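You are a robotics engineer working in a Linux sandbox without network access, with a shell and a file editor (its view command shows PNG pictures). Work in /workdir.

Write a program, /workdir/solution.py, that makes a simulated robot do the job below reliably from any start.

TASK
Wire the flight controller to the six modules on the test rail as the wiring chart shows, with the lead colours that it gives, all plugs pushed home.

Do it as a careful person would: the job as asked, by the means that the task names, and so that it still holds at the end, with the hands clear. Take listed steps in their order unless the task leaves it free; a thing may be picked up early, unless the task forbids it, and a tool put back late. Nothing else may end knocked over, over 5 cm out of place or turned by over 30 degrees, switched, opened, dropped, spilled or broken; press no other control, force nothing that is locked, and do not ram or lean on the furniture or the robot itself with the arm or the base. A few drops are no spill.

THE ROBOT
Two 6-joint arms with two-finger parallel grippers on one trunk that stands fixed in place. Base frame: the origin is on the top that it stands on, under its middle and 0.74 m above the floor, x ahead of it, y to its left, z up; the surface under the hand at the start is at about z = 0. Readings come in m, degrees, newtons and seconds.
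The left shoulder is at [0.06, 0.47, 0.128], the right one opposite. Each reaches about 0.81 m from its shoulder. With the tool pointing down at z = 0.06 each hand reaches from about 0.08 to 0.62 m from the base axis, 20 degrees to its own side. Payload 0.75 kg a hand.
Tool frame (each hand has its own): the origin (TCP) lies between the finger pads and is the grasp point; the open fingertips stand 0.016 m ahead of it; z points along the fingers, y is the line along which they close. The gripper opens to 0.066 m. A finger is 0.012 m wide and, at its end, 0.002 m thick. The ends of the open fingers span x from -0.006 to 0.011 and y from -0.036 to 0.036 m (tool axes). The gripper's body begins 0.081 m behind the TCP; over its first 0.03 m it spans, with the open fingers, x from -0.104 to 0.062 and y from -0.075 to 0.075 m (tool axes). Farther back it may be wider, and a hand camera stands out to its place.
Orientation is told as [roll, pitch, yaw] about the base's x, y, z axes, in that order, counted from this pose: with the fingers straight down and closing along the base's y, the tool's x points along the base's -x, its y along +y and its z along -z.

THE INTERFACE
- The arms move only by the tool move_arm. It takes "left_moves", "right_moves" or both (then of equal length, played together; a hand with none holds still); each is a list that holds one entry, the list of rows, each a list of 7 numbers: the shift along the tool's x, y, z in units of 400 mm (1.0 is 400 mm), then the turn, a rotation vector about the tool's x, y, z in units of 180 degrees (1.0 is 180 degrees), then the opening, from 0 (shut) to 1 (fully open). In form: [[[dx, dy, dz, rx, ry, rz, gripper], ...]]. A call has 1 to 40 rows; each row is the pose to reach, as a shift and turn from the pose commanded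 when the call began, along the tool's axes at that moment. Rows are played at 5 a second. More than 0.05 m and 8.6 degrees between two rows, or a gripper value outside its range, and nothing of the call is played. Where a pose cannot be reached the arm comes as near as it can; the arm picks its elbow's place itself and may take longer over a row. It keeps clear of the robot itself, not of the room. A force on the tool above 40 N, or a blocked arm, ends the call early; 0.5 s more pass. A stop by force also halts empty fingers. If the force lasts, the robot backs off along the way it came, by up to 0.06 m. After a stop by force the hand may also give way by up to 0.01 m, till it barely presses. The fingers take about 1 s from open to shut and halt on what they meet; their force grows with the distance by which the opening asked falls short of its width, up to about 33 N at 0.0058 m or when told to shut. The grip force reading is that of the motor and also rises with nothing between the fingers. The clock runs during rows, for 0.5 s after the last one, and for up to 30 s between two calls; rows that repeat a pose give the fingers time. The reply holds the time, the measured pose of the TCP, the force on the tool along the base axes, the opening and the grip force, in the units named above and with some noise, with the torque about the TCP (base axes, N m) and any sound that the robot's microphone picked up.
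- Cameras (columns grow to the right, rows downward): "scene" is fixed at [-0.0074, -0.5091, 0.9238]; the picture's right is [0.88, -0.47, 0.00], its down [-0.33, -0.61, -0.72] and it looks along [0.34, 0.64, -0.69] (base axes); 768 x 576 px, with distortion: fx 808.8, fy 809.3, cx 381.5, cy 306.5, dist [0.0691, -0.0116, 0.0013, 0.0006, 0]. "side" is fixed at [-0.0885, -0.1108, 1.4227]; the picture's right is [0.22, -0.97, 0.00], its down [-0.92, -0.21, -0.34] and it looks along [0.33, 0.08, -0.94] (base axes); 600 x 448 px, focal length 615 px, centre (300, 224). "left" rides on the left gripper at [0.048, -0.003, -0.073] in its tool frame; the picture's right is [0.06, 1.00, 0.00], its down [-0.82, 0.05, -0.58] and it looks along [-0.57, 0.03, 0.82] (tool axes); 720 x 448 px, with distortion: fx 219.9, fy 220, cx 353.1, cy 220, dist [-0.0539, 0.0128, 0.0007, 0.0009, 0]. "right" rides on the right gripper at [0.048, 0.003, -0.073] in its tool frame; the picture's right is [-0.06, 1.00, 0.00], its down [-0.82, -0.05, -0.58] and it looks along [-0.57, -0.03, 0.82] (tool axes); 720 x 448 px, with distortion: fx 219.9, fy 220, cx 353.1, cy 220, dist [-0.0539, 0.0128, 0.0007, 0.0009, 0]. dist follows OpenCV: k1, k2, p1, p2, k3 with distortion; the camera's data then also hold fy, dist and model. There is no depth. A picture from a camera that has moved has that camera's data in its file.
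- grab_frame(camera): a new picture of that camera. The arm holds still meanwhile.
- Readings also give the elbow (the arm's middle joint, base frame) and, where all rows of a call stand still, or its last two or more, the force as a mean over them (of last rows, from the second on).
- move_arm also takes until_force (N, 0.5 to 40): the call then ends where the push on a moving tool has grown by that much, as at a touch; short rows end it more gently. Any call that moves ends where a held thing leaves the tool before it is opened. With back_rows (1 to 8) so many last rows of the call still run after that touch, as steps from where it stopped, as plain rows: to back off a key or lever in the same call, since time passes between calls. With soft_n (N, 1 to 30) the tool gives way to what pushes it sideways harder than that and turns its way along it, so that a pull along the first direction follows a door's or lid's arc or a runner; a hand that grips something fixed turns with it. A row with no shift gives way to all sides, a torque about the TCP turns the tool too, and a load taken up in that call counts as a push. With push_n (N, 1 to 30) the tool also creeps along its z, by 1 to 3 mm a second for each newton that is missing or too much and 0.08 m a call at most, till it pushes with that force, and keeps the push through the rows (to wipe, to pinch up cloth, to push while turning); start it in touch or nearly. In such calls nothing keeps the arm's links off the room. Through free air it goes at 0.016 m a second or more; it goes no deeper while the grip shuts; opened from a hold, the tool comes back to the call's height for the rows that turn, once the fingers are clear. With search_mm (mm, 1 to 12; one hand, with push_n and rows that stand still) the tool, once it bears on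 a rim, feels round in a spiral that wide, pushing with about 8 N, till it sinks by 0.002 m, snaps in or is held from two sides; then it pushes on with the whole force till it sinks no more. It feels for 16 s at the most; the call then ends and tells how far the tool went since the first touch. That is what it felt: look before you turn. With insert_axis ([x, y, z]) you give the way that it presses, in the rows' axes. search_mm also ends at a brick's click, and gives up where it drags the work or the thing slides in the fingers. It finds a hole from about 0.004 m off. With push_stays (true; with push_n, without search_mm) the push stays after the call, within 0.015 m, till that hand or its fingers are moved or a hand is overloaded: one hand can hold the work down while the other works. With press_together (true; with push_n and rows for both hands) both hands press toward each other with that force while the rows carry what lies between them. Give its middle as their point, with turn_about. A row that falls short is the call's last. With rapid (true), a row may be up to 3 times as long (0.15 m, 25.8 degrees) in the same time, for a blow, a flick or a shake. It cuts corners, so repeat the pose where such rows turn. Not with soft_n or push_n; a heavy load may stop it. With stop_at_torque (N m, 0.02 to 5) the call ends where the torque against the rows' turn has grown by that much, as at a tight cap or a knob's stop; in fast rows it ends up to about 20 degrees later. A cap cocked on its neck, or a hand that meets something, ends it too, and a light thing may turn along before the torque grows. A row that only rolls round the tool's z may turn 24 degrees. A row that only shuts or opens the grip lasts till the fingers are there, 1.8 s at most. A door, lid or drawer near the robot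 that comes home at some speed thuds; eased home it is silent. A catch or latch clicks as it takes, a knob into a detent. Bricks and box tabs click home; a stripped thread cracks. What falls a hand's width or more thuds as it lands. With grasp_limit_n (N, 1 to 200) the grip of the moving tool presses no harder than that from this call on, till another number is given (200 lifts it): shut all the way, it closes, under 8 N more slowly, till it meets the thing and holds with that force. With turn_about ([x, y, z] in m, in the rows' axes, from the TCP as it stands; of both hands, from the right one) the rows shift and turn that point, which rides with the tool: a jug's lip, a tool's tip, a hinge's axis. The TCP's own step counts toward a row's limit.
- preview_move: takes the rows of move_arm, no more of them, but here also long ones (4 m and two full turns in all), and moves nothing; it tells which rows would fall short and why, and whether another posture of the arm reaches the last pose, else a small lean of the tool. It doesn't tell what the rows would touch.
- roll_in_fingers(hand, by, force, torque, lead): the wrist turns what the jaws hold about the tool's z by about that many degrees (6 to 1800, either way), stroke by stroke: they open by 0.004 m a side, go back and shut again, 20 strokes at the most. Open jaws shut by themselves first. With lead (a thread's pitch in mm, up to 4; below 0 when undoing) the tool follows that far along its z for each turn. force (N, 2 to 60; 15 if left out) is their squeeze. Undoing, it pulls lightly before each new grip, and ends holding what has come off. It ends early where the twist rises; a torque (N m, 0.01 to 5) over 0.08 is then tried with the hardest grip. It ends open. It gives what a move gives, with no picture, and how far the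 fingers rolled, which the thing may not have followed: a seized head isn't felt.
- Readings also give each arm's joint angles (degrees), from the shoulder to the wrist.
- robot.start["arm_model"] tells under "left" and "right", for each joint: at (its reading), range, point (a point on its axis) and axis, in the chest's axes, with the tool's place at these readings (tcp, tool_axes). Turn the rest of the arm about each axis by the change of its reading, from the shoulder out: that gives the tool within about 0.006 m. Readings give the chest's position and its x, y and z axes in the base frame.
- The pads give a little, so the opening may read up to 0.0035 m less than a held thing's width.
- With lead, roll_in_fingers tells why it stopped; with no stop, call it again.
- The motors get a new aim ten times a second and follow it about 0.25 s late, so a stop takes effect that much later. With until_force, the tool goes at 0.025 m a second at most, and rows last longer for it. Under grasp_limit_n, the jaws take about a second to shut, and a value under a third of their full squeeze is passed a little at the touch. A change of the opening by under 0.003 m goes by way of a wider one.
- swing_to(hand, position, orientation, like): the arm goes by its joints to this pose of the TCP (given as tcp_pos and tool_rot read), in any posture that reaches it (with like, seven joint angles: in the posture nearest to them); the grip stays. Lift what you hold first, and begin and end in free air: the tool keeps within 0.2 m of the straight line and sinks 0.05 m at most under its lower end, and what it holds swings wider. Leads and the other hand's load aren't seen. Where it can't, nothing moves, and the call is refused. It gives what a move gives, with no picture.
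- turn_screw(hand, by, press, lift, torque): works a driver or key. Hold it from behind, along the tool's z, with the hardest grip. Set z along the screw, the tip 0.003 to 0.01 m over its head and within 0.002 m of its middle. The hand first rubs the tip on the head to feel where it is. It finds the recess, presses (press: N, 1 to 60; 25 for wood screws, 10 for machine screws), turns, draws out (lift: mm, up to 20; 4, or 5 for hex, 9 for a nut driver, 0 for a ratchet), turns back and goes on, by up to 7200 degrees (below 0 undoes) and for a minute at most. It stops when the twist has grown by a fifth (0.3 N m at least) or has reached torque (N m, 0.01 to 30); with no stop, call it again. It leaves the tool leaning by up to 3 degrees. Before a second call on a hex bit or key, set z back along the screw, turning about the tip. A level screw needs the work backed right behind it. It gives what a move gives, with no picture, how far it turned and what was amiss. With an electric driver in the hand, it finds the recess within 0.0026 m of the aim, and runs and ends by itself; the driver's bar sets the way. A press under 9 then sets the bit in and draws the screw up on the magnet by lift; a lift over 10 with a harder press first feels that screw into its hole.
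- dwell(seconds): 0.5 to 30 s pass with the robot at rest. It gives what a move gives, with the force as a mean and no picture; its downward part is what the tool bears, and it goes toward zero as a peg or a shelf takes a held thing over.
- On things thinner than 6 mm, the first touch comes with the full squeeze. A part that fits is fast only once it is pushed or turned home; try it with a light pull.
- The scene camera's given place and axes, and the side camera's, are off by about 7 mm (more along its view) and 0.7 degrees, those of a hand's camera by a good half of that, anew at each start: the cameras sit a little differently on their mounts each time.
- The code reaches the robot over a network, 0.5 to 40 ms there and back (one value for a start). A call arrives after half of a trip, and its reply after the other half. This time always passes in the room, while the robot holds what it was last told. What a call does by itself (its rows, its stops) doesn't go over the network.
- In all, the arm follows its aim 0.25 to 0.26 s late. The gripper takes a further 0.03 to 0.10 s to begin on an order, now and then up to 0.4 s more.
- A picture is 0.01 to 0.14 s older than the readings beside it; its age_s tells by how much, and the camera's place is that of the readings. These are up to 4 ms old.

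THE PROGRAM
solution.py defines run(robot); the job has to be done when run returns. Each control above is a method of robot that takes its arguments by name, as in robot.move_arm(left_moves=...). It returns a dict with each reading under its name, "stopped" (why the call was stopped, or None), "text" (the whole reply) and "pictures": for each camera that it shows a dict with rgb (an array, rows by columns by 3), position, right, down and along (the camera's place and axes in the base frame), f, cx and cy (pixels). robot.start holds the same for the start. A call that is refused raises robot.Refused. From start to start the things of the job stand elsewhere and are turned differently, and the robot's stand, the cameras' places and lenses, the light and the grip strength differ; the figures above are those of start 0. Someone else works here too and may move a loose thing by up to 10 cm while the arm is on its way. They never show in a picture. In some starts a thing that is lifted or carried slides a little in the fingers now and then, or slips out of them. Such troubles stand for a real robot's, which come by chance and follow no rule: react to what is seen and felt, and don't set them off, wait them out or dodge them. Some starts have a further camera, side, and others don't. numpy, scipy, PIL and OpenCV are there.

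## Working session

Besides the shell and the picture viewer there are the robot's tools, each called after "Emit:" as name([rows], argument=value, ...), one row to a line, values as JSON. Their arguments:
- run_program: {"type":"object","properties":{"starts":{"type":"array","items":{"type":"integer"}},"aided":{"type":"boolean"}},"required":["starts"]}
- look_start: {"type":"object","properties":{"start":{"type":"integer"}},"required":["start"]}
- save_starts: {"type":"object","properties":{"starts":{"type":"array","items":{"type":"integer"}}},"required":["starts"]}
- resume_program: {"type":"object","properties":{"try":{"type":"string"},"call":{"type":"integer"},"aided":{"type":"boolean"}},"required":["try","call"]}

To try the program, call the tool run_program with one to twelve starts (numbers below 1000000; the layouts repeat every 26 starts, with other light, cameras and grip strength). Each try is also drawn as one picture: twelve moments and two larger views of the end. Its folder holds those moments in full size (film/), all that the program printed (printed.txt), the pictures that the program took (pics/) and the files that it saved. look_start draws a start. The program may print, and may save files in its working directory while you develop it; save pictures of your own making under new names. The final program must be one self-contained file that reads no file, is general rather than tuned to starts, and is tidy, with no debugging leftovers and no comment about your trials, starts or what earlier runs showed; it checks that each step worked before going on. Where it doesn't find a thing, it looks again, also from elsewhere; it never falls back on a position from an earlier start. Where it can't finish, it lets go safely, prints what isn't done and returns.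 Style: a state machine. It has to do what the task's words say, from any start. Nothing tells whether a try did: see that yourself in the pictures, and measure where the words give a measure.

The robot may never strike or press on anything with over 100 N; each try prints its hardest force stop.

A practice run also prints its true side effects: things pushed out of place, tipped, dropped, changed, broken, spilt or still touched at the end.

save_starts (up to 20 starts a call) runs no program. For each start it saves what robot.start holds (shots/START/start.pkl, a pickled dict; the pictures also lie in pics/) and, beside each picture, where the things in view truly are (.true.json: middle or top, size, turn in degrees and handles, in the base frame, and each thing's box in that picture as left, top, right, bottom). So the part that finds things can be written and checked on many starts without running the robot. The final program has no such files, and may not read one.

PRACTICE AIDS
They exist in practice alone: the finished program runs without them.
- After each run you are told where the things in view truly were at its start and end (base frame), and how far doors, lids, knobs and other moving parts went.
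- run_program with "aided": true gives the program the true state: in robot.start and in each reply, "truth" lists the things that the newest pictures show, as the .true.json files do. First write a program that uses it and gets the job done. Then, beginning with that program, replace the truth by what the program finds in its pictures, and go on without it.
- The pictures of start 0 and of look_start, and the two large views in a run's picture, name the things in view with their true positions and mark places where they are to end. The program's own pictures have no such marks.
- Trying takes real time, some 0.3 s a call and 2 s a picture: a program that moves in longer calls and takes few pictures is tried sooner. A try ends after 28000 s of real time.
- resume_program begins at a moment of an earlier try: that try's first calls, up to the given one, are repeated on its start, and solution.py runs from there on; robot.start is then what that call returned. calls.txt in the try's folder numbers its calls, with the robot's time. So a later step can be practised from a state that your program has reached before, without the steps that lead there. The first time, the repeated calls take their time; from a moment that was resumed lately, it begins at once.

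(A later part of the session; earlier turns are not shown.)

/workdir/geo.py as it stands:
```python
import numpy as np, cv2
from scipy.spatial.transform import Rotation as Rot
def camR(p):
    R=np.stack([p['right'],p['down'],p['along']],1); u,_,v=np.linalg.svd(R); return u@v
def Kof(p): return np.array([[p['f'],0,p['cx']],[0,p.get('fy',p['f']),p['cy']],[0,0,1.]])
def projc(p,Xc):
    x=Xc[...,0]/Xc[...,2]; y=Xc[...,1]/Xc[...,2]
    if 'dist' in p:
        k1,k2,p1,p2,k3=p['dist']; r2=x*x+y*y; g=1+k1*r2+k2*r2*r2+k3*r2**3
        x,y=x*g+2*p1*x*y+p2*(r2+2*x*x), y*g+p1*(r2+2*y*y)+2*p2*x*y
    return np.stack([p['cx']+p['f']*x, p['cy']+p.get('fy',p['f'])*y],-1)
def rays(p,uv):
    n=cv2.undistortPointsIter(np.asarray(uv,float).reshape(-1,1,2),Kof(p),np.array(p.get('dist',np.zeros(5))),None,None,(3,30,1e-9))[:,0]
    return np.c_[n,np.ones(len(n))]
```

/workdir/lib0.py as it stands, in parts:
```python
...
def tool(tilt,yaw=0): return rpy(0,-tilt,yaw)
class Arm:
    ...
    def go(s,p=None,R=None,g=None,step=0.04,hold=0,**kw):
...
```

```bash
cd /workdir && cat > kin.py <<'EOF'
import pickle, sys
from geo import *
from scipy.optimize import least_squares
J=[0,1,3,4,5,6]
def screws(m,q):
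    R=np.eye(3); t=np.zeros(3); out=[]
    for j in J:
        a=np.array(m['axis'][j]); a/=np.linalg.norm(a); p=np.array(m['point'][j])+[0,0,0.128]
        out.append((R@a,R@p+t))
        Rj=Rot.from_rotvec(a*np.radians(q[j]-m['at'][j])).as_matrix()
        t=R@(p-Rj@p)+t; R=R@Rj
    return out,R@(np.array(m['tcp'])+[0,0,0.128])+t
if __name__=='__main__':
  for run,st in (('004_start15',15),('004_start18',18)):
    log=pickle.load(open(f'runs/{run}/log.pkl','rb'))[:24]
    R,C,X,fm=pickle.load(open(f'tmp/sfm_{run}.pkl','rb'))
    m=pickle.load(open(f'shots/{st}/start.pkl','rb'))['arm_model']['left']
    S=[screws(m,l['q']) for l in log]
    print('fk err',np.round(np.abs([s[1]-l['p'] for s,l in zip(S,log)]).max(0)*1000,1))
    use=[i for i in range(24) if i not in (0,1,15,16)]
    def tau(s,tcp):
        # rough gravity torques
        pts=[(s[1][1]+s[2][1])/2,(s[2][1]+s[4][1])/2,s[4][1]*0.6+tcp*0.4]; ms=[1.5,1.2,1.0]; first=[1,2,5]
        return np.array([sum(a@np.cross(c-p,[0,0,-9.8*mm]) for c,mm,f in zip(pts,ms,first) if f>=k) for k,(a,p) in enumerate(s)])
    TA=[tau(*s) for s in S]
    def model(x,i):
        l=log[i]; Rc=camR(l['pic']); c=l['pic']['position']
        c=c+Rc@x[9:12]; Rc=Rc@Rot.from_rotvec(x[6:9]).as_matrix()
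        dq=x[:6]+x[19:25]*TA[i]
        for k in range(5,-1,-1):
            a,p=S[i][0][k]; Q=Rot.from_rotvec(a*dq[k]).as_matrix(); c=Q@(c-p)+p; Rc=Q@Rc
        return Rc,c
    for comp in (1e-6,0.005):
      def res(x,full=False):
        G=Rot.from_rotvec(x[12:15]).as_matrix(); o=np.array([0.5,0.2,0.03]); r=[]
        for i in use:
            Rc,c=model(x,i); ct=G@(C[i]-o)*(1+x[18])+o+x[15:18]
            r.append(np.r_[Rot.from_matrix(G@R[i]@Rc.T).as_rotvec()/0.001,(ct-c)/0.0002])
        if full: return np.array(r)
        return np.r_[np.ravel(r),x[:6]/0.03,x[6:9]/0.007,x[9:12]/0.004,x[19:25]/comp]
      x=least_squares(res,np.zeros(25),x_scale=1e-3).x
      r=res(x,True)
      print('comp',comp,'rms deg',np.round(r[:,:3].std(0)*0.057,3),'mm',np.round(r[:,3:].std(0)*0.2,2))
      print(' dq',np.round(np.degrees(x[:6]),2),'cam',np.round(np.degrees(x[6:9]),2),np.round(x[9:12]*1000,1),'gauge',np.round(np.degrees(x[12:15]),2),np.round(x[15:19]*1000,1),'comp deg/Nm',np.round(np.degrees(x[19:25]),3))
    print(np.round(r*[.057,.057,.057,.2,.2,.2],2))
    G=Rot.from_rotvec(x[12:15]).as_matrix(); o=np.array([0.5,0.2,0.03])
    pickle.dump((G@R,(C-o)@G.T*(1+x[18])+o+x[15:18],(X-o)@G.T*(1+x[18])+o+x[15:18],fm),open(f'tmp/sfm2_{run}.pkl','wb'))
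EOF
python3 kin.py
```

```text
fk err [0.5 0.5 0.6]
comp 1e-06 rms deg [0.014 0.029 0.017] mm [0.08 0.17 0.13]
 dq [-0.    0.97  0.24  0.24 -1.28 -1.1 ] cam [ 0.36 -0.37 -0.14] [-2.9  0.1 10.9] gauge [ 0.29  0.57 -0.23] [  9.   -3.4 -15.1  -0.8] comp deg/Nm [-0.  0.  0. -0.  0.  0.]
comp 0.005 rms deg [0.018 0.029 0.017] mm [0.08 0.12 0.12]
 dq [-0.    0.83  0.21  0.24 -1.33 -1.08] cam [ 0.35 -0.34 -0.13] [-2.9 -0.1 10.8] gauge [ 0.31  0.54 -0.2 ] [  8.7  -3.1 -15.   -0.8] comp deg/Nm [-0.     0.008  0.016 -0.05   0.269  0.   ]
[[-0.01 -0.01  0.01 -0.05  0.04  0.05]
 [ 0.01  0.02  0.01  0.01 -0.04  0.02]
 [ 0.01  0.    0.02 -0.14  0.15 -0.1 ]
 [-0.01 -0.03  0.01  0.   -0.02 -0.12]
 [-0.01 -0.02 -0.01  0.14 -0.03 -0.16]
 [-0.01 -0.02 -0.01 -0.1   0.06 -0.01]
 [-0.02 -0.03  0.01 -0.01 -0.26 -0.03]
 [ 0.01  0.01  0.02  0.11 -0.27  0.07]
 [ 0.01  0.04  0.   -0.02  0.01  0.05]
 [ 0.04  0.01  0.01  0.17 -0.07 -0.12]
 [ 0.04  0.01  0.02 -0.04 -0.05  0.06]
 [ 0.01  0.04  0.01  0.01  0.03  0.05]
 [ 0.    0.06 -0.01 -0.11 -0.18  0.42]
 [-0.02 -0.01  0.02 -0.04 -0.04  0.1 ]
 [-0.01 -0.06 -0.03  0.02  0.1  -0.08]
 [-0.03  0.04 -0.   -0.12  0.04  0.06]
 [-0.03 -0.02  0.01 -0.04  0.12  0.01]
 [ 0.01  0.01 -0.03 -0.    0.21 -0.1 ]
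 [ 0.   -0.   -0.03  0.1   0.03 -0.12]
 [-0.01 -0.04 -0.02  0.1   0.14 -0.05]]
fk err [0.5 0.4 0.8]
comp 1e-06 rms deg [0.027 0.043 0.022] mm [0.13 0.12 0.15]
 dq [-0.   -0.23  0.66  1.76  0.64  0.38] cam [-0.1  -0.18 -0.14] [-1.2 -1.1  1.2] gauge [-0.08  0.53  0.15] [-6.8 -1.8 -3.3 -8.4] comp deg/Nm [ 0.  0.  0. -0. -0.  0.]
comp 0.005 rms deg [0.023 0.039 0.022] mm [0.12 0.12 0.15]
 dq [-0.   -0.33  0.68  1.75  0.69  0.39] cam [-0.08 -0.18 -0.13] [-1.1 -0.9  1. ] gauge [-0.08  0.51  0.16] [-6.9 -1.6 -2.7 -8.5] comp deg/Nm [-0.     0.005 -0.003 -0.078 -0.181  0.   ]
[[-0.01 -0.04  0.01 -0.02  0.08 -0.15]
 [ 0.01 -0.01  0.02 -0.2   0.06  0.22]
 [ 0.01 -0.02  0.01 -0.01 -0.15  0.11]
 [ 0.01  0.02  0.01 -0.09 -0.06 -0.02]
 [ 0.01 -0.01  0.01 -0.07  0.1  -0.04]
 [-0.02  0.01 -0.03  0.05  0.14  0.19]
 [ 0.02 -0.04  0.01  0.07 -0.04 -0.02]
 [-0.02 -0.04  0.03  0.08 -0.02 -0.15]
 [-0.01  0.01  0.01 -0.1   0.05 -0.19]
 [ 0.01  0.02  0.02 -0.07  0.11  0.11]
 [ 0.01  0.05 -0.   -0.04 -0.04  0.18]
 [-0.06 -0.03 -0.03  0.17  0.06  0.01]
 [-0.04  0.01 -0.02  0.15  0.04 -0.33]
 [ 0.04  0.03  0.03 -0.14 -0.32  0.14]
 [ 0.04 -0.11  0.   -0.11 -0.14 -0.23]
 [-0.01  0.08 -0.04  0.16  0.08  0.09]
 [-0.01 -0.    0.01  0.06 -0.06 -0.1 ]
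 [-0.02  0.04 -0.02  0.22  0.09  0.08]
 [ 0.01  0.02 -0.03  0.02 -0.18 -0.05]
 [ 0.03  0.01 -0.03 -0.14  0.2   0.15]]
```

```bash
cd /workdir && sed -i 's/^        print(.go.,/        LOG.write(" ".join(map(str,("go",/; s/,list(r.get(.pictures.,{})),flush=True)/)))+"\\n"); LOG.flush()/' lib0.py && sed -i 's/^DOWN = /LOG=open("log.txt","w")\nDOWN = /' lib0.py && tail -4 lib0.py && cat lib0.py > solution.py; cat >> solution.py <<'EOF'
def run(robot):
    L=Arm(robot,'left'); Rr=Arm(robot,'right')
    log=[]
    def snap(A):
        r=robot.grab_frame(camera=A.name); p=r['pictures'][A.name]
        log.append(dict(arm=A.name,pic=p,p=A.p,R=A.R,q=A.last[A.name+'_joint angles'],op=A.op,truth=r.get('truth'),F=A.F))
    if Rr.p[1]>-0.3: Rr.go([0.35,-0.35,0.25],tool(0))
    for p,t,y in (([0.36,0.40,0.22],15,-20),([0.30,0.30,0.16],25,0),([0.44,0.38,0.12],25,-15),([0.46,0.39,0.075],25,0),([0.46,0.30,0.075],25,0),([0.46,0.2,0.075],25,0),([0.46,0.1,0.075],25,0),([0.46,0.02,0.075],25,0),
                  ([0.42,0.08,0.14],20,25),([0.42,0.2,0.15],10,0),([0.40,0.12,0.22],0,0),([0.40,0.3,0.22],0,0),([0.30,0.2,0.24],35,0),([0.24,0.25,0.14],20,10),([0.38,0.28,0.10],35,-30),([0.38,0.2,0.10],35,30)):
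        L.go(p,tool(t,y),hold=2); snap(L)
    L.go([0.30,0.45,0.22],tool(0))
    for p,t,y in (([0.36,-0.2,0.25],15,30),([0.30,-0.08,0.18],25,15),([0.42,-0.1,0.14],15,0),([0.46,-0.08,0.075],25,0),([0.46,-0.02,0.075],25,0),([0.40,0.02,0.12],30,20),([0.34,0.0,0.2],10,-10),([0.38,-0.04,0.09],35,-25)):
        Rr.go(p,tool(t,y),hold=2); snap(Rr)
    pickle.dump(log,open('log.pkl','wb'))
EOF
```

```text
        r=s.robot.move_arm(**{s.name+'_moves':[[[float(x) for x in row] for row in rows]]},**kw)
        s.cp=p; s.cR=R; s.g=g; s.read(r)
        LOG.write(" ".join(map(str,("go",s.name,np.round(p,4),'err mm',np.round((s.p-p)*1000,1),'rot',np.round(np.degrees(Rot.from_matrix(s.R@R.T).as_rotvec()),1),'F',s.F,'op',s.op,'t',r['time_s'],'real %.1f'%(time.time()-t),r['stopped'])))+"\n"); LOG.flush()
        return r
```

Emit:
run_program(starts=[15,11,20], aided=true)

```text
start 15: the program ran to its end; ended at 46 s after 49 calls; force stops 0; side effects: none; picture: runs/005_start15/film.png
truly, at the start (base frame, m): blue signal lead middle [0.256, 0.217, 0.002]; blue signal plug middle [0.358, 0.236, 0.005], turned -92.0 degrees; blue signal plug middle [0.357, 0.192, 0.005], turned -92.0 degrees; yellow signal lead middle [0.256, -0.034, 0.002]; yellow signal plug middle [0.356, -0.006, 0.005], turned -86.0 degrees; yellow signal plug middle [0.359, -0.049, 0.005], turned -86.0 degrees; green signal lead middle [0.311, 0.454, 0.002]; green signal plug middle [0.414, 0.46, 0.005], turned -99.0 degrees; green signal plug middle [0.408, 0.417, 0.005], turned -99.0 degrees; white signal lead middle [0.28, 0.051, 0.002]; white signal plug middle [0.378, 0.085, 0.005], turned -83.0 degrees; white signal plug middle [0.383, 0.041, 0.005], turned -83.0 degrees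; orange signal lead middle [0.342, 0.271, 0.002]; orange signal plug middle [0.44, 0.295, 0.005], turned -83.0 degrees; orange signal plug middle [0.445, 0.252, 0.005], turned -83.0 degrees; red signal lead middle [0.332, 0.142, 0.002]
truly, at the end (base frame, m): blue signal lead middle [0.256, 0.217, 0.002]; blue signal plug middle [0.358, 0.236, 0.005], turned -92.0 degrees; blue signal plug middle [0.357, 0.192, 0.005], turned -92.0 degrees; yellow signal lead middle [0.256, -0.034, 0.002]; yellow signal plug middle [0.356, -0.006, 0.005], turned -86.0 degrees; yellow signal plug middle [0.359, -0.049, 0.005], turned -86.0 degrees; green signal lead middle [0.311, 0.454, 0.002]; green signal plug middle [0.414, 0.46, 0.005], turned -99.0 degrees; green signal plug middle [0.408, 0.417, 0.005], turned -99.0 degrees; white signal lead middle [0.28, 0.051, 0.002]; white signal plug middle [0.378, 0.085, 0.005], turned -83.0 degrees; white signal plug middle [0.383, 0.041, 0.005], turned -83.0 degrees; orange signal lead middle [0.342, 0.271, 0.002]; orange signal plug middle [0.44, 0.295, 0.005], turned -83.0 degrees; orange signal plug middle [0.445, 0.252, 0.005], turned -83.0 degrees; red signal lead middle [0.332, 0.142, 0.002]

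start 11: the program ran to its end; ended at 45 s after 49 calls; force stops 0; side effects: none; picture: runs/005_start11/film.png
truly, at the start (base frame, m): blue signal lead middle [0.335, 0.292, 0.002]; blue signal plug middle [0.435, 0.264, 0.005], turned -118.0 degrees; blue signal plug middle [0.414, 0.226, 0.005], turned -118.0 degrees; yellow signal lead middle [0.206, 0.011, 0.003]; yellow signal plug middle [0.309, 0.006, 0.005], turned -105.0 degrees; yellow signal plug middle [0.298, -0.037, 0.005], turned -105.0 degrees; green signal lead middle [0.254, 0.447, 0.002]; green signal plug middle [0.357, 0.436, 0.005], turned -108.0 degrees; green signal plug middle [0.343, 0.395, 0.005], turned -108.0 degrees; white signal lead middle [0.248, 0.046, 0.003]; white signal plug middle [0.342, 0.09, 0.005], turned -77.0 degrees; white signal plug middle [0.352, 0.047, 0.005], turned -78.0 degrees; orange signal lead middle [0.336, 0.359, 0.003]; orange signal plug middle [0.439, 0.383, 0.005], turned -94.0 degrees; orange signal plug middle [0.436, 0.339, 0.005], turned -94.0 degrees; red signal lead middle [0.255, 0.221, 0.002]
truly, at the end (base frame, m): blue signal lead middle [0.335, 0.292, 0.002]; blue signal plug middle [0.435, 0.264, 0.005], turned -118.0 degrees; blue signal plug middle [0.414, 0.226, 0.005], turned -118.0 degrees; yellow signal lead middle [0.206, 0.011, 0.003]; yellow signal plug middle [0.309, 0.006, 0.005], turned -105.0 degrees; yellow signal plug middle [0.298, -0.037, 0.005], turned -105.0 degrees; green signal lead middle [0.254, 0.447, 0.002]; green signal plug middle [0.357, 0.436, 0.005], turned -108.0 degrees; green signal plug middle [0.343, 0.395, 0.005], turned -108.0 degrees; white signal lead middle [0.248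, 0.046, 0.003]; white signal plug middle [0.342, 0.09, 0.005], turned -77.0 degrees; white signal plug middle [0.352, 0.047, 0.005], turned -78.0 degrees; orange signal lead middle [0.336, 0.359, 0.003]; orange signal plug middle [0.439, 0.383, 0.005], turned -94.0 degrees; orange signal plug middle [0.436, 0.339, 0.005], turned -94.0 degrees; red signal lead middle [0.255, 0.221, 0.002]

start 20: the program ran to its end; ended at 45 s after 49 calls; force stops 0; side effects: none; picture: runs/005_start20/film.png
truly, at the start (base frame, m): blue signal lead middle [0.328, 0.227, 0.002]; blue signal plug middle [0.429, 0.252, 0.005], turned -88.0 degrees; blue signal plug middle [0.43, 0.208, 0.005], turned -88.0 degrees; yellow signal lead middle [0.358, -0.102, 0.002]; yellow signal plug middle [0.454, -0.062, 0.005], turned -80.0 degrees; yellow signal plug middle [0.462, -0.105, 0.005], turned -80.0 degrees; green signal lead middle [0.335, 0.37, 0.002]; green signal plug middle [0.416, 0.428, 0.005], turned -58.0 degrees; green signal plug middle [0.44, 0.39, 0.005], turned -58.0 degrees; white signal lead middle [0.286, 0.024, 0.002]; white signal plug middle [0.36, 0.097, 0.005], turned -59.0 degrees; white signal plug middle [0.384, 0.06, 0.005], turned -58.0 degrees; orange signal lead middle [0.246, 0.304, 0.002]; orange signal plug middle [0.345, 0.333, 0.005], turned -86.0 degrees; orange signal plug middle [0.348, 0.289, 0.005], turned -86.0 degrees; red signal lead middle [0.346, 0.088, 0.003]
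truly, at the end (base frame, m): blue signal lead middle [0.328, 0.227, 0.002]; blue signal plug middle [0.429, 0.252, 0.005], turned -88.0 degrees; blue signal plug middle [0.43, 0.208, 0.005], turned -88.0 degrees; yellow signal lead middle [0.358, -0.102, 0.002]; yellow signal plug middle [0.454, -0.062, 0.005], turned -80.0 degrees; yellow signal plug middle [0.462, -0.105, 0.005], turned -80.0 degrees; green signal lead middle [0.335, 0.37, 0.002]; green signal plug middle [0.416, 0.428, 0.005], turned -58.0 degrees; green signal plug middle [0.44, 0.39, 0.005], turned -58.0 degrees; white signal lead middle [0.286, 0.024, 0.002]; white signal plug middle [0.36, 0.097, 0.005], turned -59.0 degrees; white signal plug middle [0.384, 0.06, 0.005], turned -58.0 degrees; orange signal lead middle [0.246, 0.304, 0.002]; orange signal plug middle [0.345, 0.333, 0.005], turned -86.0 degrees; orange signal plug middle [0.348, 0.289, 0.005], turned -86.0 degrees; red signal lead middle [0.346, 0.088, 0.003]
```

```bash
cd /workdir; cat runs/005_start20/log.txt | cut -c1-150 | tail -12
```

```text
go left [0.24 0.25 0.14] err mm [-0.4  0.  -0.5] rot [ 0.8 -0.3 -0.1] F [ 1.4 -5.6  1. ] op 0.066 t 23.9 real 1.0 None
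go left [0.38 0.28 0.1 ] err mm [-0.9 -1.   2. ] rot [ 0.1 -0.2  0.1] F [ 0.2 -0.3  2.3] op 0.066 t 26.2 real 1.2 None
go left [0.38 0.2  0.1 ] err mm [ 0.9  3.9 -0.8] rot [ 0.5 -0.4 -0.2] F [-1.8  4.5 -0.5] op 0.066 t 29.0 real 1.5 None
go left [0.3  0.45 0.22] err mm [-0.8  0.2 -5.5] rot [ 0.   0.3 -0.1] F [ 0.8  0.3 -2.9] op 0.066 t 31.2 real 1.4 None
go right [ 0.36 -0.2   0.25] err mm [-1.2 -3.3 -3.1] rot [-0.8  0.1  0. ] F [-2.8 -3.5 -2.6] op 0.0659 t 33.5 real 1.3 None
go right [ 0.3  -0.08  0.18] err mm [ 0.2 -2.7 -4.2] rot [-0.8 -0.3  0.1] F [-1.5 -4.8 -1.7] op 0.0659 t 35.3 real 1.0 None
go right [ 0.42 -0.1   0.14] err mm [-0.3 -2.2 -2.8] rot [-0.9 -0.2 -0.1] F [-4.8 -5.8 -1.7] op 0.0659 t 37.0 real 1.0 None
go right [ 0.46  -0.08   0.075] err mm [1.  1.1 1.3] rot [-0.6 -0.  -0.2] F [-0.3 -0.1  1.5] op 0.0659 t 38.4 real 0.9 None
go right [ 0.46  -0.02   0.075] err mm [-0.4 -0.4 -4.3] rot [-1.1  0.1  0.1] F [-6.5 -8.8 -0.6] op 0.0659 t 39.7 real 0.9 None
go right [0.4  0.02 0.12] err mm [  0.9   0.7 -20.2] rot [-2.   0.4 -0.3] F [ 4.5 11.3 -1.2] op 0.0659 t 41.3 real 1.0 None
go right [0.34 0.   0.2 ] err mm [ 0.9 -1.4 -4.2] rot [-1.2 -0.5 -0.1] F [ -5.9 -10.8  -4.5] op 0.0659 t 43.5 real 1.3 None
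go right [ 0.38 -0.04  0.09] err mm [ 3.4 -0.8  1.2] rot [-0.4 -0.4 -0.1] F [0.2 2.1 1.7] op 0.0659 t 45.4 real 1.3 None
```

```bash
cd /workdir && cat > ba.py <<'EOF'
import pickle, sys, time
from geo import *
from kin import screws
def tracks(P,poses,gate):
    g=np.array([p['rgb'].max(2) for p in P])
    fm=(np.percentile(g,85,axis=0)<85).astype('u1'); fm=cv2.dilate(cv2.morphologyEx(fm,cv2.MORPH_OPEN,np.ones((3,3))),np.ones((11,11)))
    sift=cv2.SIFT_create(contrastThreshold=0.025,enable_precise_upscale=True)
    F=[]
    for p in P:
        k,d=sift.detectAndCompute(cv2.cvtColor(p['rgb'],cv2.COLOR_RGB2GRAY),1-fm)
        keep=[i for i,x in enumerate(k) if x.size<9]
        uv=np.array([k[i].pt for i in keep]); F.append((uv,d[keep],rays(p,uv)))
    par={}
    def find(a):
        while par.setdefault(a,a)!=a: a=par[a]
        return a
    bf=cv2.BFMatcher()
    for i in range(len(P)):
      for j in range(i+1,len(P)):
        b=poses[j][1]-poses[i][1]
        ms=[m for m,n in bf.knnMatch(F[i][1],F[j][1],2) if m.distance<0.72*n.distance]
        if not ms: continue
        a=np.array([F[i][2][m.queryIdx] for m in ms])@poses[i][0].T; c=np.array([F[j][2][m.trainIdx] for m in ms])@poses[j][0].T
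        n=np.cross(b,a); n/=np.linalg.norm(n,axis=1)[:,None]
        ok=np.abs((n*c).sum(1))/np.linalg.norm(c,axis=1)<gate
        for m,o in zip(ms,ok):
            if o: par[find((i,m.queryIdx))]=find((j,m.trainIdx))
    tr={}
    for a in list(par): tr.setdefault(find(a),[]).append(a)
    T=[t for t in tr.values() if len(t)>=3 and len({a[0] for a in t})==len(t)]
    ci=np.array([i for t in T for i,k in t]); pi=np.array([n for n,t in enumerate(T) for _ in t]); uv=np.array([F[i][0][k] for t in T for i,k in t]); ry=np.array([F[i][2][k] for t in T for i,k in t])
    return ci,pi,uv,ry
def pose(x,l,S,own=None):
    Rc=camR(l['pic']); c=l['pic']['position']
    c=c+Rc@x[9:12]; Rc=Rc@Rot.from_rotvec(x[6:9]).as_matrix()
    dq=x[:6] if own is None else x[:6]+own
    for k in range(5,-1,-1):
        a,p=S[0][k]; Q=cv2.Rodrigues(a*dq[k])[0]; c=Q@(c-p)+p; Rc=Q@Rc
    return Rc,c
def run_ba(log,m,lens=1e-6,own=0.0005,verbose=True):
    P=[l['pic'] for l in log]; n=len(P); S=[screws(m,l['q']) for l in log]
    NG=16; x=np.zeros(NG+6*n)
    sig=np.r_[1e-5,[0.03]*5,[0.007]*3,[0.003]*3,np.array([0.01,2,2,0.01])*lens,[own]*(6*n)]
    def poses(x): 
        a=[pose(x,log[i],S[i],x[NG+6*i:NG+6*i+6]) for i in range(n)]
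        return np.array([b[0] for b in a]),np.array([b[1] for b in a])
    R,C=poses(x)
    ci,pi,uv,ry=tracks(P,list(zip(R,C)),0.05); N=pi.max()+1
    d=np.einsum('nij,nj->ni',R[ci],ry); d/=np.linalg.norm(d,axis=1)[:,None]
    M=np.eye(3)-d[:,:,None]*d[:,None,:]; A=np.zeros((N,3,3)); b=np.zeros((N,3)); np.add.at(A,pi,M); np.add.at(b,pi,np.einsum('nij,nj->ni',M,C[ci]))
    X=np.linalg.solve(A+1e-9*np.eye(3),b[...,None])[...,0]
    def res(x,X):
        R,C=poses(x); p=dict(P[0]); p['f']*=1+x[12]; p['fy']*=1+x[12]; p['cx']+=x[13]; p['cy']+=x[14]; p['dist']=p['dist']+[x[15],0,0,0,0]
        return projc(p,np.einsum('nji,nj->ni',R[ci],X[pi]-C[ci]))-uv
    e=np.linalg.norm(res(x,X),axis=1); bad=np.zeros(N); np.maximum.at(bad,pi,e); ok=(bad<15)&(X[:,0]>0.1)&(X[:,0]<1)&(X[:,2]>-0.05)
    k=ok[pi]; ci,uv=ci[k],uv[k]; pi=(np.cumsum(ok)-1)[pi[k]]; X=X[ok]; N=len(X)
    for it in range(16):
        r=res(x,X); e=np.linalg.norm(r,axis=1); s=max(0.3,4*0.7**it); w=1/(1+(e/s)**2)/0.25
        Jg=np.zeros((len(ci),2,len(x)))
        for k in range(NG):
            dx=np.zeros_like(x); dx[k]=1e-6; Jg[:,:,k]=(res(x+dx,X)-r)/1e-6
        for k in range(6): Jg[np.arange(len(ci)),:,NG+6*ci+k]=Jg[:,:,k]
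        Jx=np.stack([(res(x,X+1e-6*np.eye(3)[k])-r)/1e-6 for k in range(3)],-1)
        V=np.zeros((N,3,3)); W=np.zeros((N,3,len(x))); gx=np.zeros((N,3))
        np.add.at(V,pi,np.einsum('n,nai,naj->nij',w,Jx,Jx)); np.add.at(W,pi,np.einsum('n,nai,naj->nij',w,Jx,Jg)); np.add.at(gx,pi,np.einsum('n,nai,na->ni',w,Jx,r))
        Vi=np.linalg.inv(V+10*np.eye(3)); Jw=(Jg*w[:,None,None]).reshape(-1,len(x))
        VW=Vi@W
        H=Jw.T@Jg.reshape(-1,len(x))+np.diag(sig**-2.)-W.reshape(-1,len(x)).T@VW.reshape(-1,len(x))
        g=Jw.T@r.ravel()+x/sig**2-VW.reshape(-1,len(x)).T@gx.ravel()
        dx=-np.linalg.solve(H,g); X=X-np.einsum('nij,nj->ni',Vi,gx+W@dx); x=x+dx
    e=np.linalg.norm(res(x,X),axis=1); sd=np.sqrt(np.diag(np.linalg.inv(H)))
    if verbose:
        print(' N',N,'med %.3f'%np.median(e),'inl %.2f'%(e<1).mean(),'per pic',np.bincount(ci[e<1],minlength=n))
        print(' dq',np.round(np.degrees(x[:6]),2),'cam',np.round(np.degrees(x[6:9]),2),np.round(x[9:12]*1000,1),'lens',np.round(x[12:16],4))
        print(' sd',np.round(np.degrees(sd[:6]),2),'cam',np.round(np.degrees(sd[6:9]),2),np.round(sd[9:12]*1000,1),'lens',np.round(sd[12:16],4))
        print(' own rms',np.round(np.degrees(x[NG:].reshape(-1,6).std(0)),3))
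    bad=np.zeros(N); np.maximum.at(bad,pi,e)
    return x,X[bad<1],poses(x),S
if __name__=='__main__':
  np.set_printoptions(suppress=True,linewidth=200)
  for st in (15,11,20):
    log=pickle.load(open(f'runs/005_start{st}/log.pkl','rb')); am=pickle.load(open(f'shots/{st}/start.pkl','rb'))['arm_model']
    for arm in ('left','right'):
        for lens in (1e-4,1):
            print(st,arm,'lens',lens); t=time.time()
            out=run_ba([l for l in log if l['arm']==arm],am[arm],lens,0.002)
            if lens<1: pickle.dump(out,open(f'tmp/ba_{st}_{arm}.pkl','wb'))
            if st==15 and lens==1: print(np.round(np.degrees(out[0][16:].reshape(-1,6)),2).T)
EOF
time python3 ba.py
```

```text
15 left lens 0.0001
 N 613 med 0.145 inl 0.97 per pic [180 184 167  76 160 128 210 163 234 193 223 136 229 192 172 118]
 dq [-0.    0.88  0.32  0.21 -1.18 -1.08] cam [ 0.3  -0.46 -0.18] [-3.7  0.8  9.7] lens [ 0. -0. -0. -0.]
 sd [0.   0.18 0.14 0.1  0.13 0.4 ] cam [0.11 0.24 0.32] [0.7 0.8 0.8] lens [0.     0.0002 0.0002 0.    ]
 own rms [0.044 0.022 0.02  0.031 0.024 0.041]
15 left lens 1
 N 613 med 0.143 inl 0.97 per pic [181 187 165  76 160 128 209 163 233 193 223 136 229 193 169 117]
 dq [-0.    0.87  0.27  0.22 -1.13 -1.11] cam [ 0.31 -0.5  -0.2 ] [-4.3  0.6  9.4] lens [ 0.001  -0.5106 -0.2095 -0.0004]
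 sd [0.   0.19 0.14 0.1  0.14 0.4 ] cam [0.12 0.24 0.32] [0.8 0.9 1. ] lens [0.0018 0.3076 0.3961 0.0005]
 own rms [0.041 0.018 0.018 0.03  0.023 0.04 ]
[[-0.   -0.02  0.01  0.14 -0.01 -0.01 -0.02 -0.02 -0.03  0.01  0.    0.01  0.01 -0.01  0.02 -0.07]
 [ 0.02 -0.01  0.02 -0.04 -0.01  0.01  0.02  0.01  0.02 -0.01  0.   -0.   -0.03 -0.01 -0.01  0.03]
 [-0.02  0.01 -0.04 -0.01  0.01 -0.01 -0.01 -0.01  0.    0.02  0.03  0.01 -0.02  0.    0.01  0.01]
 [-0.01 -0.03  0.    0.04 -0.07  0.    0.04  0.04 -0.01 -0.01  0.04 -0.02 -0.01  0.03  0.01 -0.04]
 [-0.01 -0.01 -0.01 -0.03  0.02  0.01 -0.02 -0.03 -0.01 -0.01  0.02  0.03  0.03  0.04 -0.03  0.  ]
 [ 0.02  0.01  0.02 -0.13  0.06 -0.   -0.03 -0.    0.    0.01  0.05 -0.   -0.01 -0.01  0.02 -0.  ]]
15 right lens 0.0001
 N 180 med 0.121 inl 0.98 per pic [ 52  81  33  50 108 133  90  48]
 dq [ 0.    0.31 -0.33 -2.4  -0.76  2.39] cam [-0.03 -0.14  0.04] [ 0.9 -2.7 -5.7] lens [-0. -0. -0.  0.]
 sd [0.   0.5  0.32 0.23 0.3  0.44] cam [0.18 0.27 0.34] [1.2 1.8 1.4] lens [0.     0.0002 0.0002 0.    ]
 own rms [0.02  0.007 0.017 0.012 0.019 0.009]
15 right lens 1
 N 180 med 0.120 inl 0.98 per pic [ 52  81  33  49 108 133  90  48]
 dq [-0.    0.07 -0.29 -2.43 -0.74  2.42] cam [ 0.11 -0.15  0.05] [ 0.4 -2.8 -5. ] lens [-0.0045 -0.207  -0.8459 -0.0001]
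 sd [0.   0.5  0.32 0.23 0.29 0.44] cam [0.23 0.28 0.34] [1.3 1.8 1.5] lens [0.0039 0.7694 0.8877 0.0016]
 own rms [0.022 0.014 0.018 0.015 0.023 0.009]
[[-0.02 -0.04 -0.   -0.01  0.02  0.01  0.    0.03]
 [ 0.01  0.02 -0.02 -0.02 -0.01  0.    0.    0.01]
 [ 0.02  0.01 -0.02  0.01  0.01 -0.    0.01 -0.04]
 [-0.01 -0.03 -0.01  0.    0.02  0.01 -0.01  0.02]
 [ 0.02  0.    0.01  0.02 -0.01 -0.    0.01 -0.05]
 [ 0.    0.01 -0.   -0.01  0.02  0.01 -0.01 -0.01]]
11 left lens 0.0001
 N 532 med 0.134 inl 0.97 per pic [111 133 127  63 119 133 176 146 189 173 247 159 149 126  86 118]
 dq [-0.    0.11  0.19 -0.08 -2.99  2.38] cam [ 0.23  0.2  -0.11] [ 5.  -2.2  1. ] lens [ 0. -0. -0.  0.]
 sd [0.   0.19 0.14 0.11 0.13 0.4 ] cam [0.12 0.24 0.32] [0.8 0.9 0.8] lens [0.     0.0002 0.0002 0.    ]
 own rms [0.02  0.022 0.016 0.014 0.029 0.021]
11 left lens 1
 N 532 med 0.131 inl 0.97 per pic [113 133 126  64 119 133 176 146 188 173 247 159 150 126  84 117]
 dq [-0.    0.08  0.2  -0.07 -3.    2.38] cam [ 0.29  0.17 -0.12] [ 4.4 -2.8  1.2] lens [ 0.0004 -0.5615 -0.5038  0.0002]
 sd [0.   0.2  0.15 0.11 0.14 0.4 ] cam [0.13 0.24 0.32] [0.9 1.  1.1] lens [0.0022 0.3765 0.4245 0.0007]
 own rms [0.019 0.024 0.017 0.011 0.023 0.022]
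11 right lens 0.0001
 N 231 med 0.117 inl 0.98 per pic [ 97 114  36  60 135 184 129  41]
 dq [-0.    0.6   0.1  -2.08 -0.32  3.15] cam [-0.02 -0.02  0.18] [1.  0.6 0.2] lens [ 0. -0. -0.  0.]
 sd [0.   0.51 0.34 0.23 0.29 0.44] cam [0.19 0.27 0.33] [1.2 1.8 1.4] lens [0.     0.0002 0.0002 0.    ]
 own rms [0.025 0.022 0.018 0.016 0.017 0.017]
11 right lens 1
 N 231 med 0.119 inl 0.98 per pic [ 97 114  36  60 135 184 129  41]
 dq [ 0.    0.58  0.14 -2.08 -0.32  3.22] cam [-0.01 -0.07  0.15] [0.7 0.5 0.2] lens [ 0.0017 -0.5935 -0.1961  0.0006]
 sd [0.   0.54 0.34 0.23 0.29 0.45] cam [0.23 0.28 0.34] [1.3 1.8 1.5] lens [0.0044 0.7735 0.8695 0.0019]
 own rms [0.018 0.022 0.018 0.016 0.019 0.014]
20 left lens 0.0001
 N 575 med 0.136 inl 0.97 per pic [152 175 152  82 129 156 182 127 212 185 230 141 178 142 125 116]
 dq [ 0.   -0.06 -0.46 -2.39 -1.28 -0.37] cam [-0.04  0.09  0.09] [ 0.1 -1.2 -8.7] lens [-0. -0. -0.  0.]
 sd [0.   0.2  0.15 0.11 0.14 0.4 ] cam [0.12 0.24 0.32] [0.8 0.9 0.9] lens [0.     0.0002 0.0002 0.    ]
 own rms [0.022 0.019 0.016 0.018 0.017 0.022]
20 left lens 1
 N 575 med 0.136 inl 0.97 per pic [152 175 152  82 129 156 182 127 212 185 230 141 178 142 125 115]
 dq [ 0.   -0.12 -0.45 -2.4  -1.32 -0.36] cam [0.02 0.06 0.07] [-0.3 -1.8 -8.2] lens [-0.0014 -0.4519 -0.5041 -0.0002]
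 sd [0.   0.2  0.16 0.11 0.15 0.4 ] cam [0.13 0.24 0.32] [0.9 1.  1.1] lens [0.0022 0.4081 0.4426 0.0007]
 own rms [0.021 0.019 0.018 0.019 0.019 0.022]
20 right lens 0.0001
 N 148 med 0.123 inl 0.95 per pic [ 57  77  27  21  60 111  90  37]
 dq [-0.    0.15  0.34  1.9   0.51  4.99] cam [-0.2  -0.37  0.08] [-0.5 -0.1 -0.7] lens [ 0. -0. -0. -0.]
 sd [0.   0.53 0.36 0.23 0.3  0.44] cam [0.18 0.27 0.34] [1.2 1.8 1.4] lens [0.     0.0002 0.0002 0.    ]
 own rms [0.015 0.012 0.02  0.022 0.028 0.01 ]
20 right lens 1
 N 148 med 0.122 inl 0.95 per pic [ 57  77  27  21  60 111  90  38]
 dq [-0.    0.06  0.34  1.89  0.52  5.  ] cam [-0.13 -0.37  0.08] [-0.5 -0.4 -0.5] lens [-0.001   0.0061 -0.4955 -0.0008]
 sd [0.   0.57 0.37 0.23 0.31 0.45] cam [0.23 0.28 0.34] [1.3 1.8 1.5] lens [0.0046 0.7798 1.0197 0.0024]
 own rms [0.016 0.012 0.02  0.022 0.026 0.009]
real	0m44.305s
user	1m12.542s
sys	0m2.618s
```

```bash
cd /workdir && sed -i "s/return np.stack(\[p\['cx'\]+p\['f'\]\*x, p\['cy'\]+/return np.stack([p['cx']-0.5+p['f']*x, p['cy']-0.5+/; s/\[p\['f'\],0,p\['cx'\]\],\[0,p.get('fy',p\['f'\]),p\['cy'\]\]/[p['f'],0,p['cx']-0.5],[0,p.get('fy',p['f']),p['cy']-0.5]/" geo.py && cat > t1.py <<'EOF'
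from ba import *
np.set_printoptions(suppress=True,linewidth=200,precision=4)
out=[]
for st in (15,11,20):
    log=pickle.load(open(f'runs/005_start{st}/log.pkl','rb')); am=pickle.load(open(f'shots/{st}/start.pkl','rb'))['arm_model']
    log=[l for l in log if l['arm']=='left']
    x,X,(R,C),S=run_ba(log,am['left'],1e-4,0.0003)
    pickle.dump((x,X,(R,C),S),open(f'tmp/ba_{st}_left.pkl','wb'))
    def plane(Q,th):
        best=None; rng=np.random.default_rng(0)
        for _ in range(500):
            s=Q[rng.choice(len(Q),3,replace=False)]; n=np.cross(s[1]-s[0],s[2]-s[0]); n/=np.linalg.norm(n); k=np.abs((Q-s[0])@n)<th
            if best is None or k.sum()>best.sum(): best=k
        c=Q[best].mean(0); n=np.linalg.svd(Q[best]-c)[2][2]; return c,n*np.sign(n[0]),best
    c,n,k=plane(X[(X[:,0]>0.46)&(X[:,0]<0.51)&(X[:,2]>0.012)&(X[:,2]<0.05)],0.0007); print('face',c,n,k.sum(),len(k))
    c2,n2,k=plane(X[(X[:,0]>0.55)&(X[:,2]>0.02)],0.002); print('chart',c2,n2,k.sum(),len(k))
    ey=np.cross([0,0,1],n); ey/=np.linalg.norm(ey)
    ys=np.arange(0.51,-0.12,-0.00035); zs=np.arange(0.06,-0.008,-0.00035)
    G=c+(ys[None,:,None]-c[1])*ey+(zs[:,None,None]-c[2])*np.array([0,0,1])
    acc=np.zeros(G.shape); best=np.zeros(G.shape[:2])
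    g=np.array([l['pic']['rgb'].max(2) for l in log]); fm=(np.percentile(g,85,axis=0)<85).astype('u1'); fm[:150]=0; fm=cv2.dilate(cv2.morphologyEx(fm,cv2.MORPH_OPEN,np.ones((3,3))),np.ones((5,5)))
    for l,Ri,Ci in zip(log,R,C):
        Xc=(G-Ci)@Ri; uv=projc(l['pic'],Xc).astype('f4'); im=cv2.remap(l['pic']['rgb'],uv[...,0],uv[...,1],cv2.INTER_CUBIC)
        v=cv2.remap(1-fm,uv[...,0],uv[...,1],cv2.INTER_NEAREST); d=np.linalg.norm(Xc,axis=2); w=v*((G-Ci)@n)/d**3
        acc[w>best]=im[w>best]; best=np.maximum(best,w)
    acc=np.ascontiguousarray(acc[...,::-1].astype('u1'))
    for z in np.arange(0,0.06,0.01): acc[int(round((0.06-z)/0.00035)),::6]=(0,255,255)
    for y in np.arange(-0.1,0.51,0.05): acc[::6,int(round((0.51-y)/0.00035))]=(0,255,255)
    out.append(acc)
cv2.imwrite('tmp/a.png',np.vstack(out))
EOF
python3 t1.py
```

```text
 N 613 med 0.147 inl 0.97 per pic [183 187 166  71 160 125 209 163 232 193 225 137 229 192 168 120]
 dq [-0.    0.77  0.41  0.21 -1.25 -1.03] cam [ 0.34 -0.48 -0.19] [-4.7 -0.3 10.6] lens [-0. -0. -0. -0.]
 sd [0.   0.06 0.05 0.02 0.04 0.39] cam [0.04 0.22 0.32] [0.4 0.3 0.3] lens [0.     0.0002 0.0002 0.    ]
 own rms [0.026 0.008 0.006 0.005 0.006 0.008]
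face [0.473  0.301  0.0271] [ 0.9997  0.0021 -0.0263] 27 36
chart [0.6324 0.192  0.1392] [ 0.8581 -0.0287 -0.5127] 474 477
 N 533 med 0.138 inl 0.97 per pic [113 133 128  63 119 133 176 146 190 173 247 160 149 126  85 119]
 dq [-0.    0.08  0.22 -0.07 -3.03  2.3 ] cam [ 0.27  0.22 -0.14] [ 4.7 -3.2  1.7] lens [-0.  0. -0.  0.]
 sd [0.   0.07 0.06 0.02 0.05 0.39] cam [0.05 0.22 0.32] [0.4 0.3 0.3] lens [0.     0.0002 0.0002 0.    ]
 own rms [0.013 0.011 0.007 0.004 0.005 0.007]
face [0.4819 0.2067 0.0338] [ 0.9984  0.0027 -0.0556] 26 34
chart [0.6304 0.1715 0.1509] [ 0.8644  0.0155 -0.5026] 422 428
 N 578 med 0.137 inl 0.97 per pic [152 176 153  82 130 157 181 126 212 187 231 141 179 142 125 116]
 dq [ 0.   -0.18 -0.5  -2.39 -1.18 -0.35] cam [ 0.03 -0.01  0.04] [-0.3 -1.6 -9.7] lens [ 0. -0.  0. -0.]
 sd [0.   0.07 0.06 0.02 0.05 0.39] cam [0.04 0.22 0.32] [0.5 0.4 0.3] lens [0.     0.0002 0.0002 0.    ]
 own rms [0.008 0.006 0.004 0.003 0.003 0.003]
face [0.4817 0.2821 0.038 ] [ 0.9999  0.014  -0.0076] 28 49
chart [0.6372 0.1949 0.1604] [ 0.8696  0.0257 -0.493 ] 440 446/workdir/t1.py:12: RuntimeWarning: invalid value encountered in divide
  s=Q[rng.choice(len(Q),3,replace=False)]; n=np.cross(s[1]-s[0],s[2]-s[0]); n/=np.linalg.norm(n); k=np.abs((Q-s[0])@n)<th
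```

View /workdir/tmp/a.png

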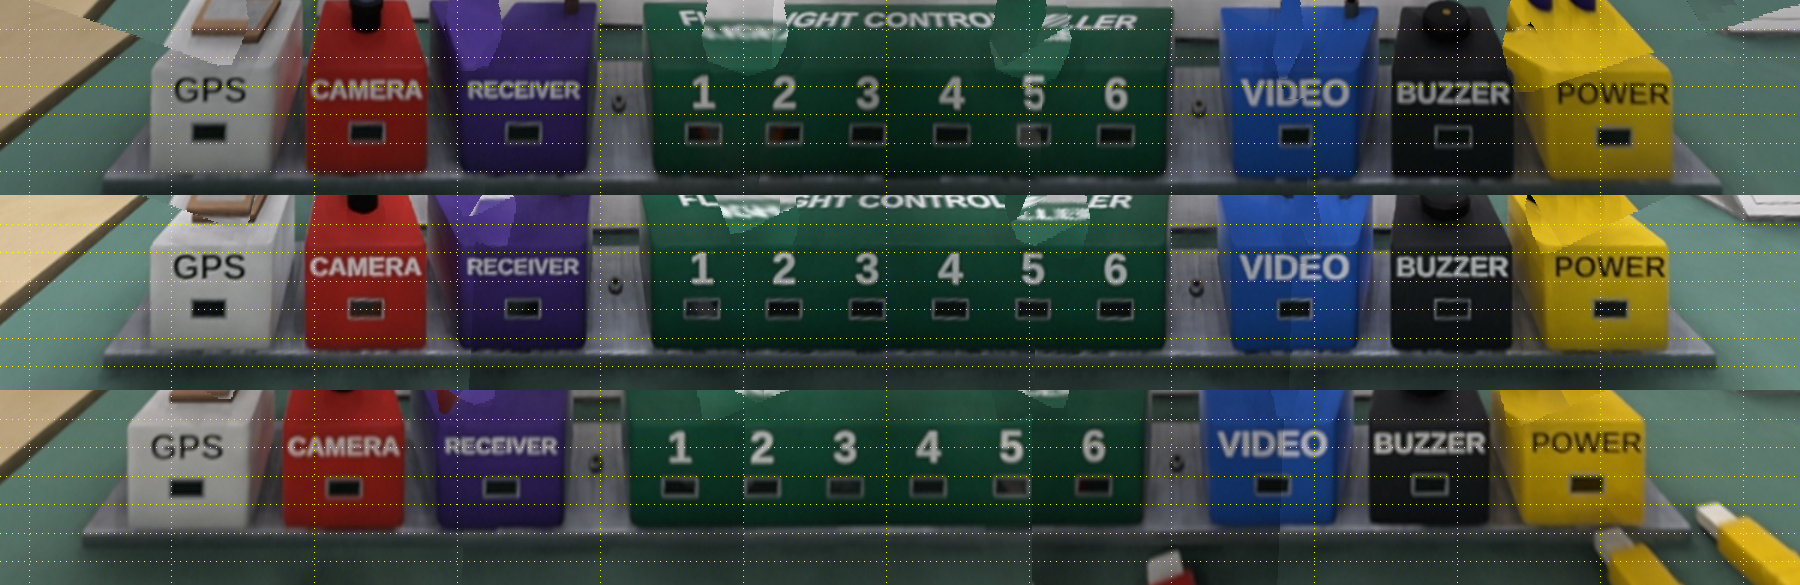

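```bash
cd /workdir && cat > t2.py <<'EOF'
from ba import *
np.set_printoptions(suppress=True,linewidth=200,precision=4)
def mount(l,x):
    Rc=camR(l['pic']); c=l['pic']['position']
    c=c+Rc@x[9:12]; Rc=Rc@Rot.from_rotvec(x[6:9]).as_matrix()
    return l['R'].T@Rc, l['R'].T@(c-l['p'])
rows=[]
def tile(l,x,side,S=6):
    Rm,cm=mount(l,x); im=l['pic']['rgb'][...,::-1]
    h=l['op']/2*side
    c=projc(l['pic'],(np.array([0,h,0.008])-cm)@Rm); x0,y0=int(c[0])-32,int(c[1])-26
    t=cv2.resize((255*(im[y0:y0+52,x0:x0+64]/255.)**0.5).astype('u1'),None,fx=S,fy=S,interpolation=cv2.INTER_CUBIC)
    for xx in (-0.006,0,0.006,0.011):
        for z in (0,0.008,0.016):
            u=projc(l['pic'],(np.array([xx,h,z])-cm)@Rm); cv2.circle(t,(int((u[0]-x0+.5)*S),int((u[1]-y0+.5)*S)),3,(0,0,255) if xx==0 else (0,255,255) if xx>0 else (255,255,0),-1)
    return t[::-1,::-1]
x=pickle.load(open('tmp/ba_15_left.pkl','rb'))[0]
log=pickle.load(open('runs/004_start15/log.pkl','rb'))
print(mount(log[0],x*0),mount(log[0],x))
rows.append(np.hstack([tile(log[i],x,s) for i in (29,33) for s in (1,-1)]))
rows.append(np.hstack([tile(log[i],x,s) for i in (35,37) for s in (1,-1)]))
r=[]
for st in (11,20):
    x=pickle.load(open(f'tmp/ba_{st}_left.pkl','rb'))[0]; log=pickle.load(open(f'runs/005_start{st}/log.pkl','rb'))
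    r+=[tile(log[13],x,s) for s in (1,-1)]
rows.append(np.hstack(r))
cv2.imwrite('tmp/a.png',np.vstack(rows))
EOF
python3 t2.py
```

```text
(array([[ 0.0597, -0.8164, -0.5743],
       [ 0.9982,  0.049 ,  0.0341],
       [ 0.0003, -0.5753,  0.8179]]), array([ 0.0473, -0.0031, -0.0732])) (array([[ 0.0576, -0.8196, -0.57  ],
       [ 0.9983,  0.0525,  0.0255],
       [ 0.009 , -0.5705,  0.8212]]), array([ 0.0412, -0.0074, -0.0644]))
```

View /workdir/tmp/a.png

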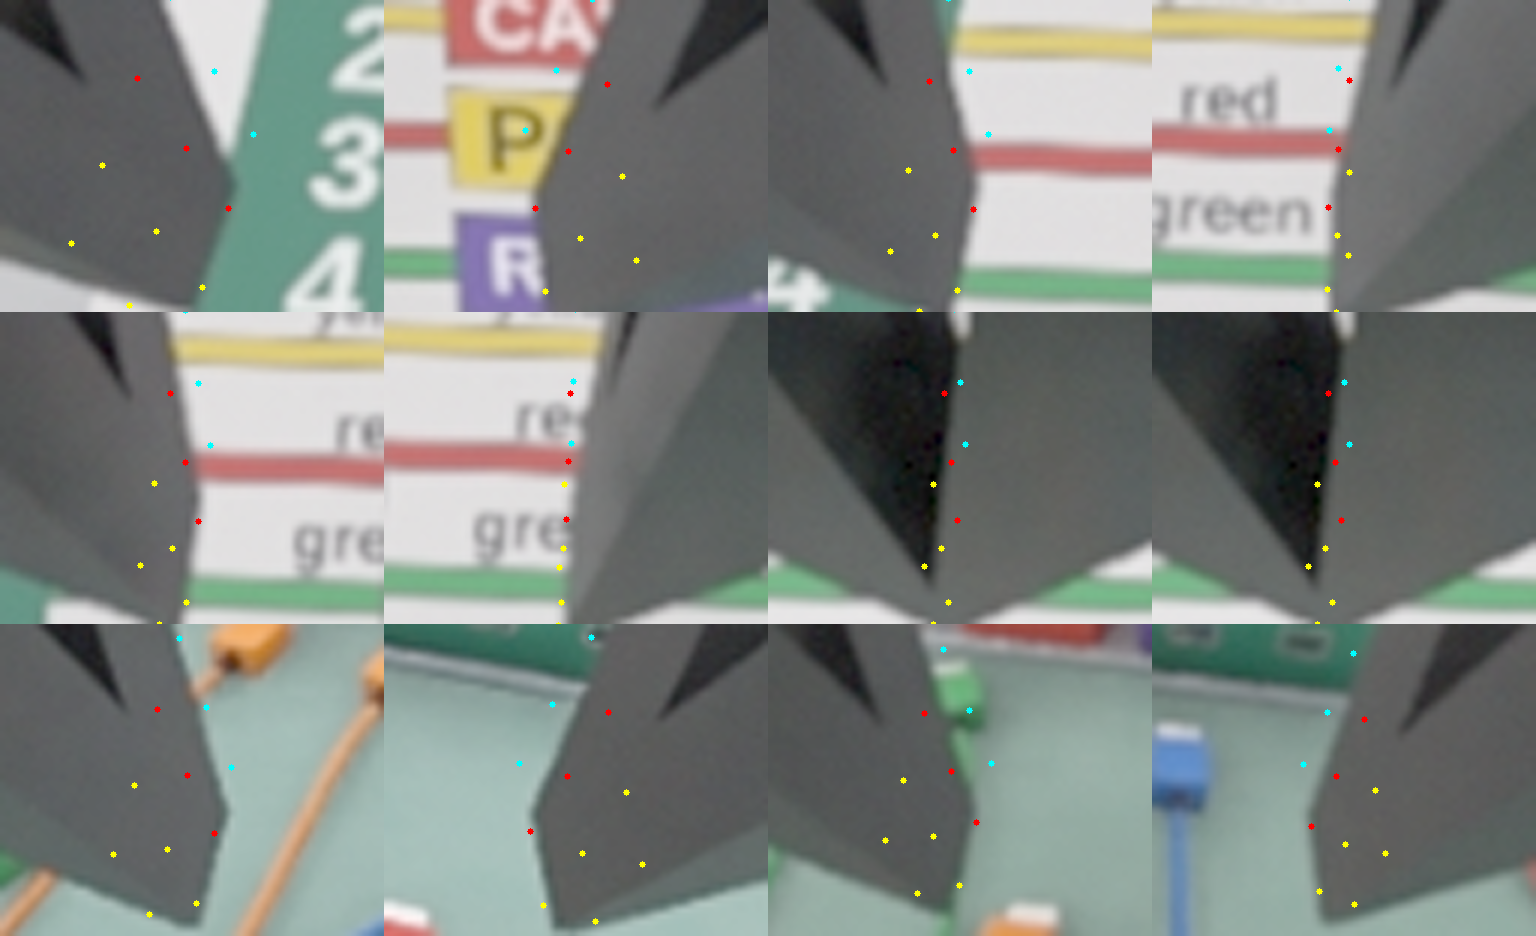

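```bash
cd /workdir && cat lib0.py > solution.py; cat >> solution.py <<'EOF'
def run(robot):
    import os
    print(os.getcwd(), os.listdir('.')[:12])
    L=Arm(robot,'left')
    log=[]
    def go(p,R=None,**k):
        L.go(p,R,**k); log.append(dict(cp=L.cp,cR=L.cR,p=L.p,R=L.R,q=L.last['left_joint angles'],F=L.F,M=L.last['left_moment'],k=k))
    rng=np.random.default_rng(0)
    for c in ([0.42,0.38,0.08],[0.42,0.05,0.08]):
        c=np.array(c)
        go(c,tool(20),hold=1)
        for i in range(30):
            go(c+rng.normal(size=3)*0.008,Rot.from_rotvec(rng.normal(size=3)*0.02).as_matrix()@tool(20),hold=i%2*3)
        for i in range(20):
            go(L.cp+rng.normal(size=3)*0.002,L.cR)
    pickle.dump(log,open('log.pkl','wb'))
EOF
```

```text
(no output)
```

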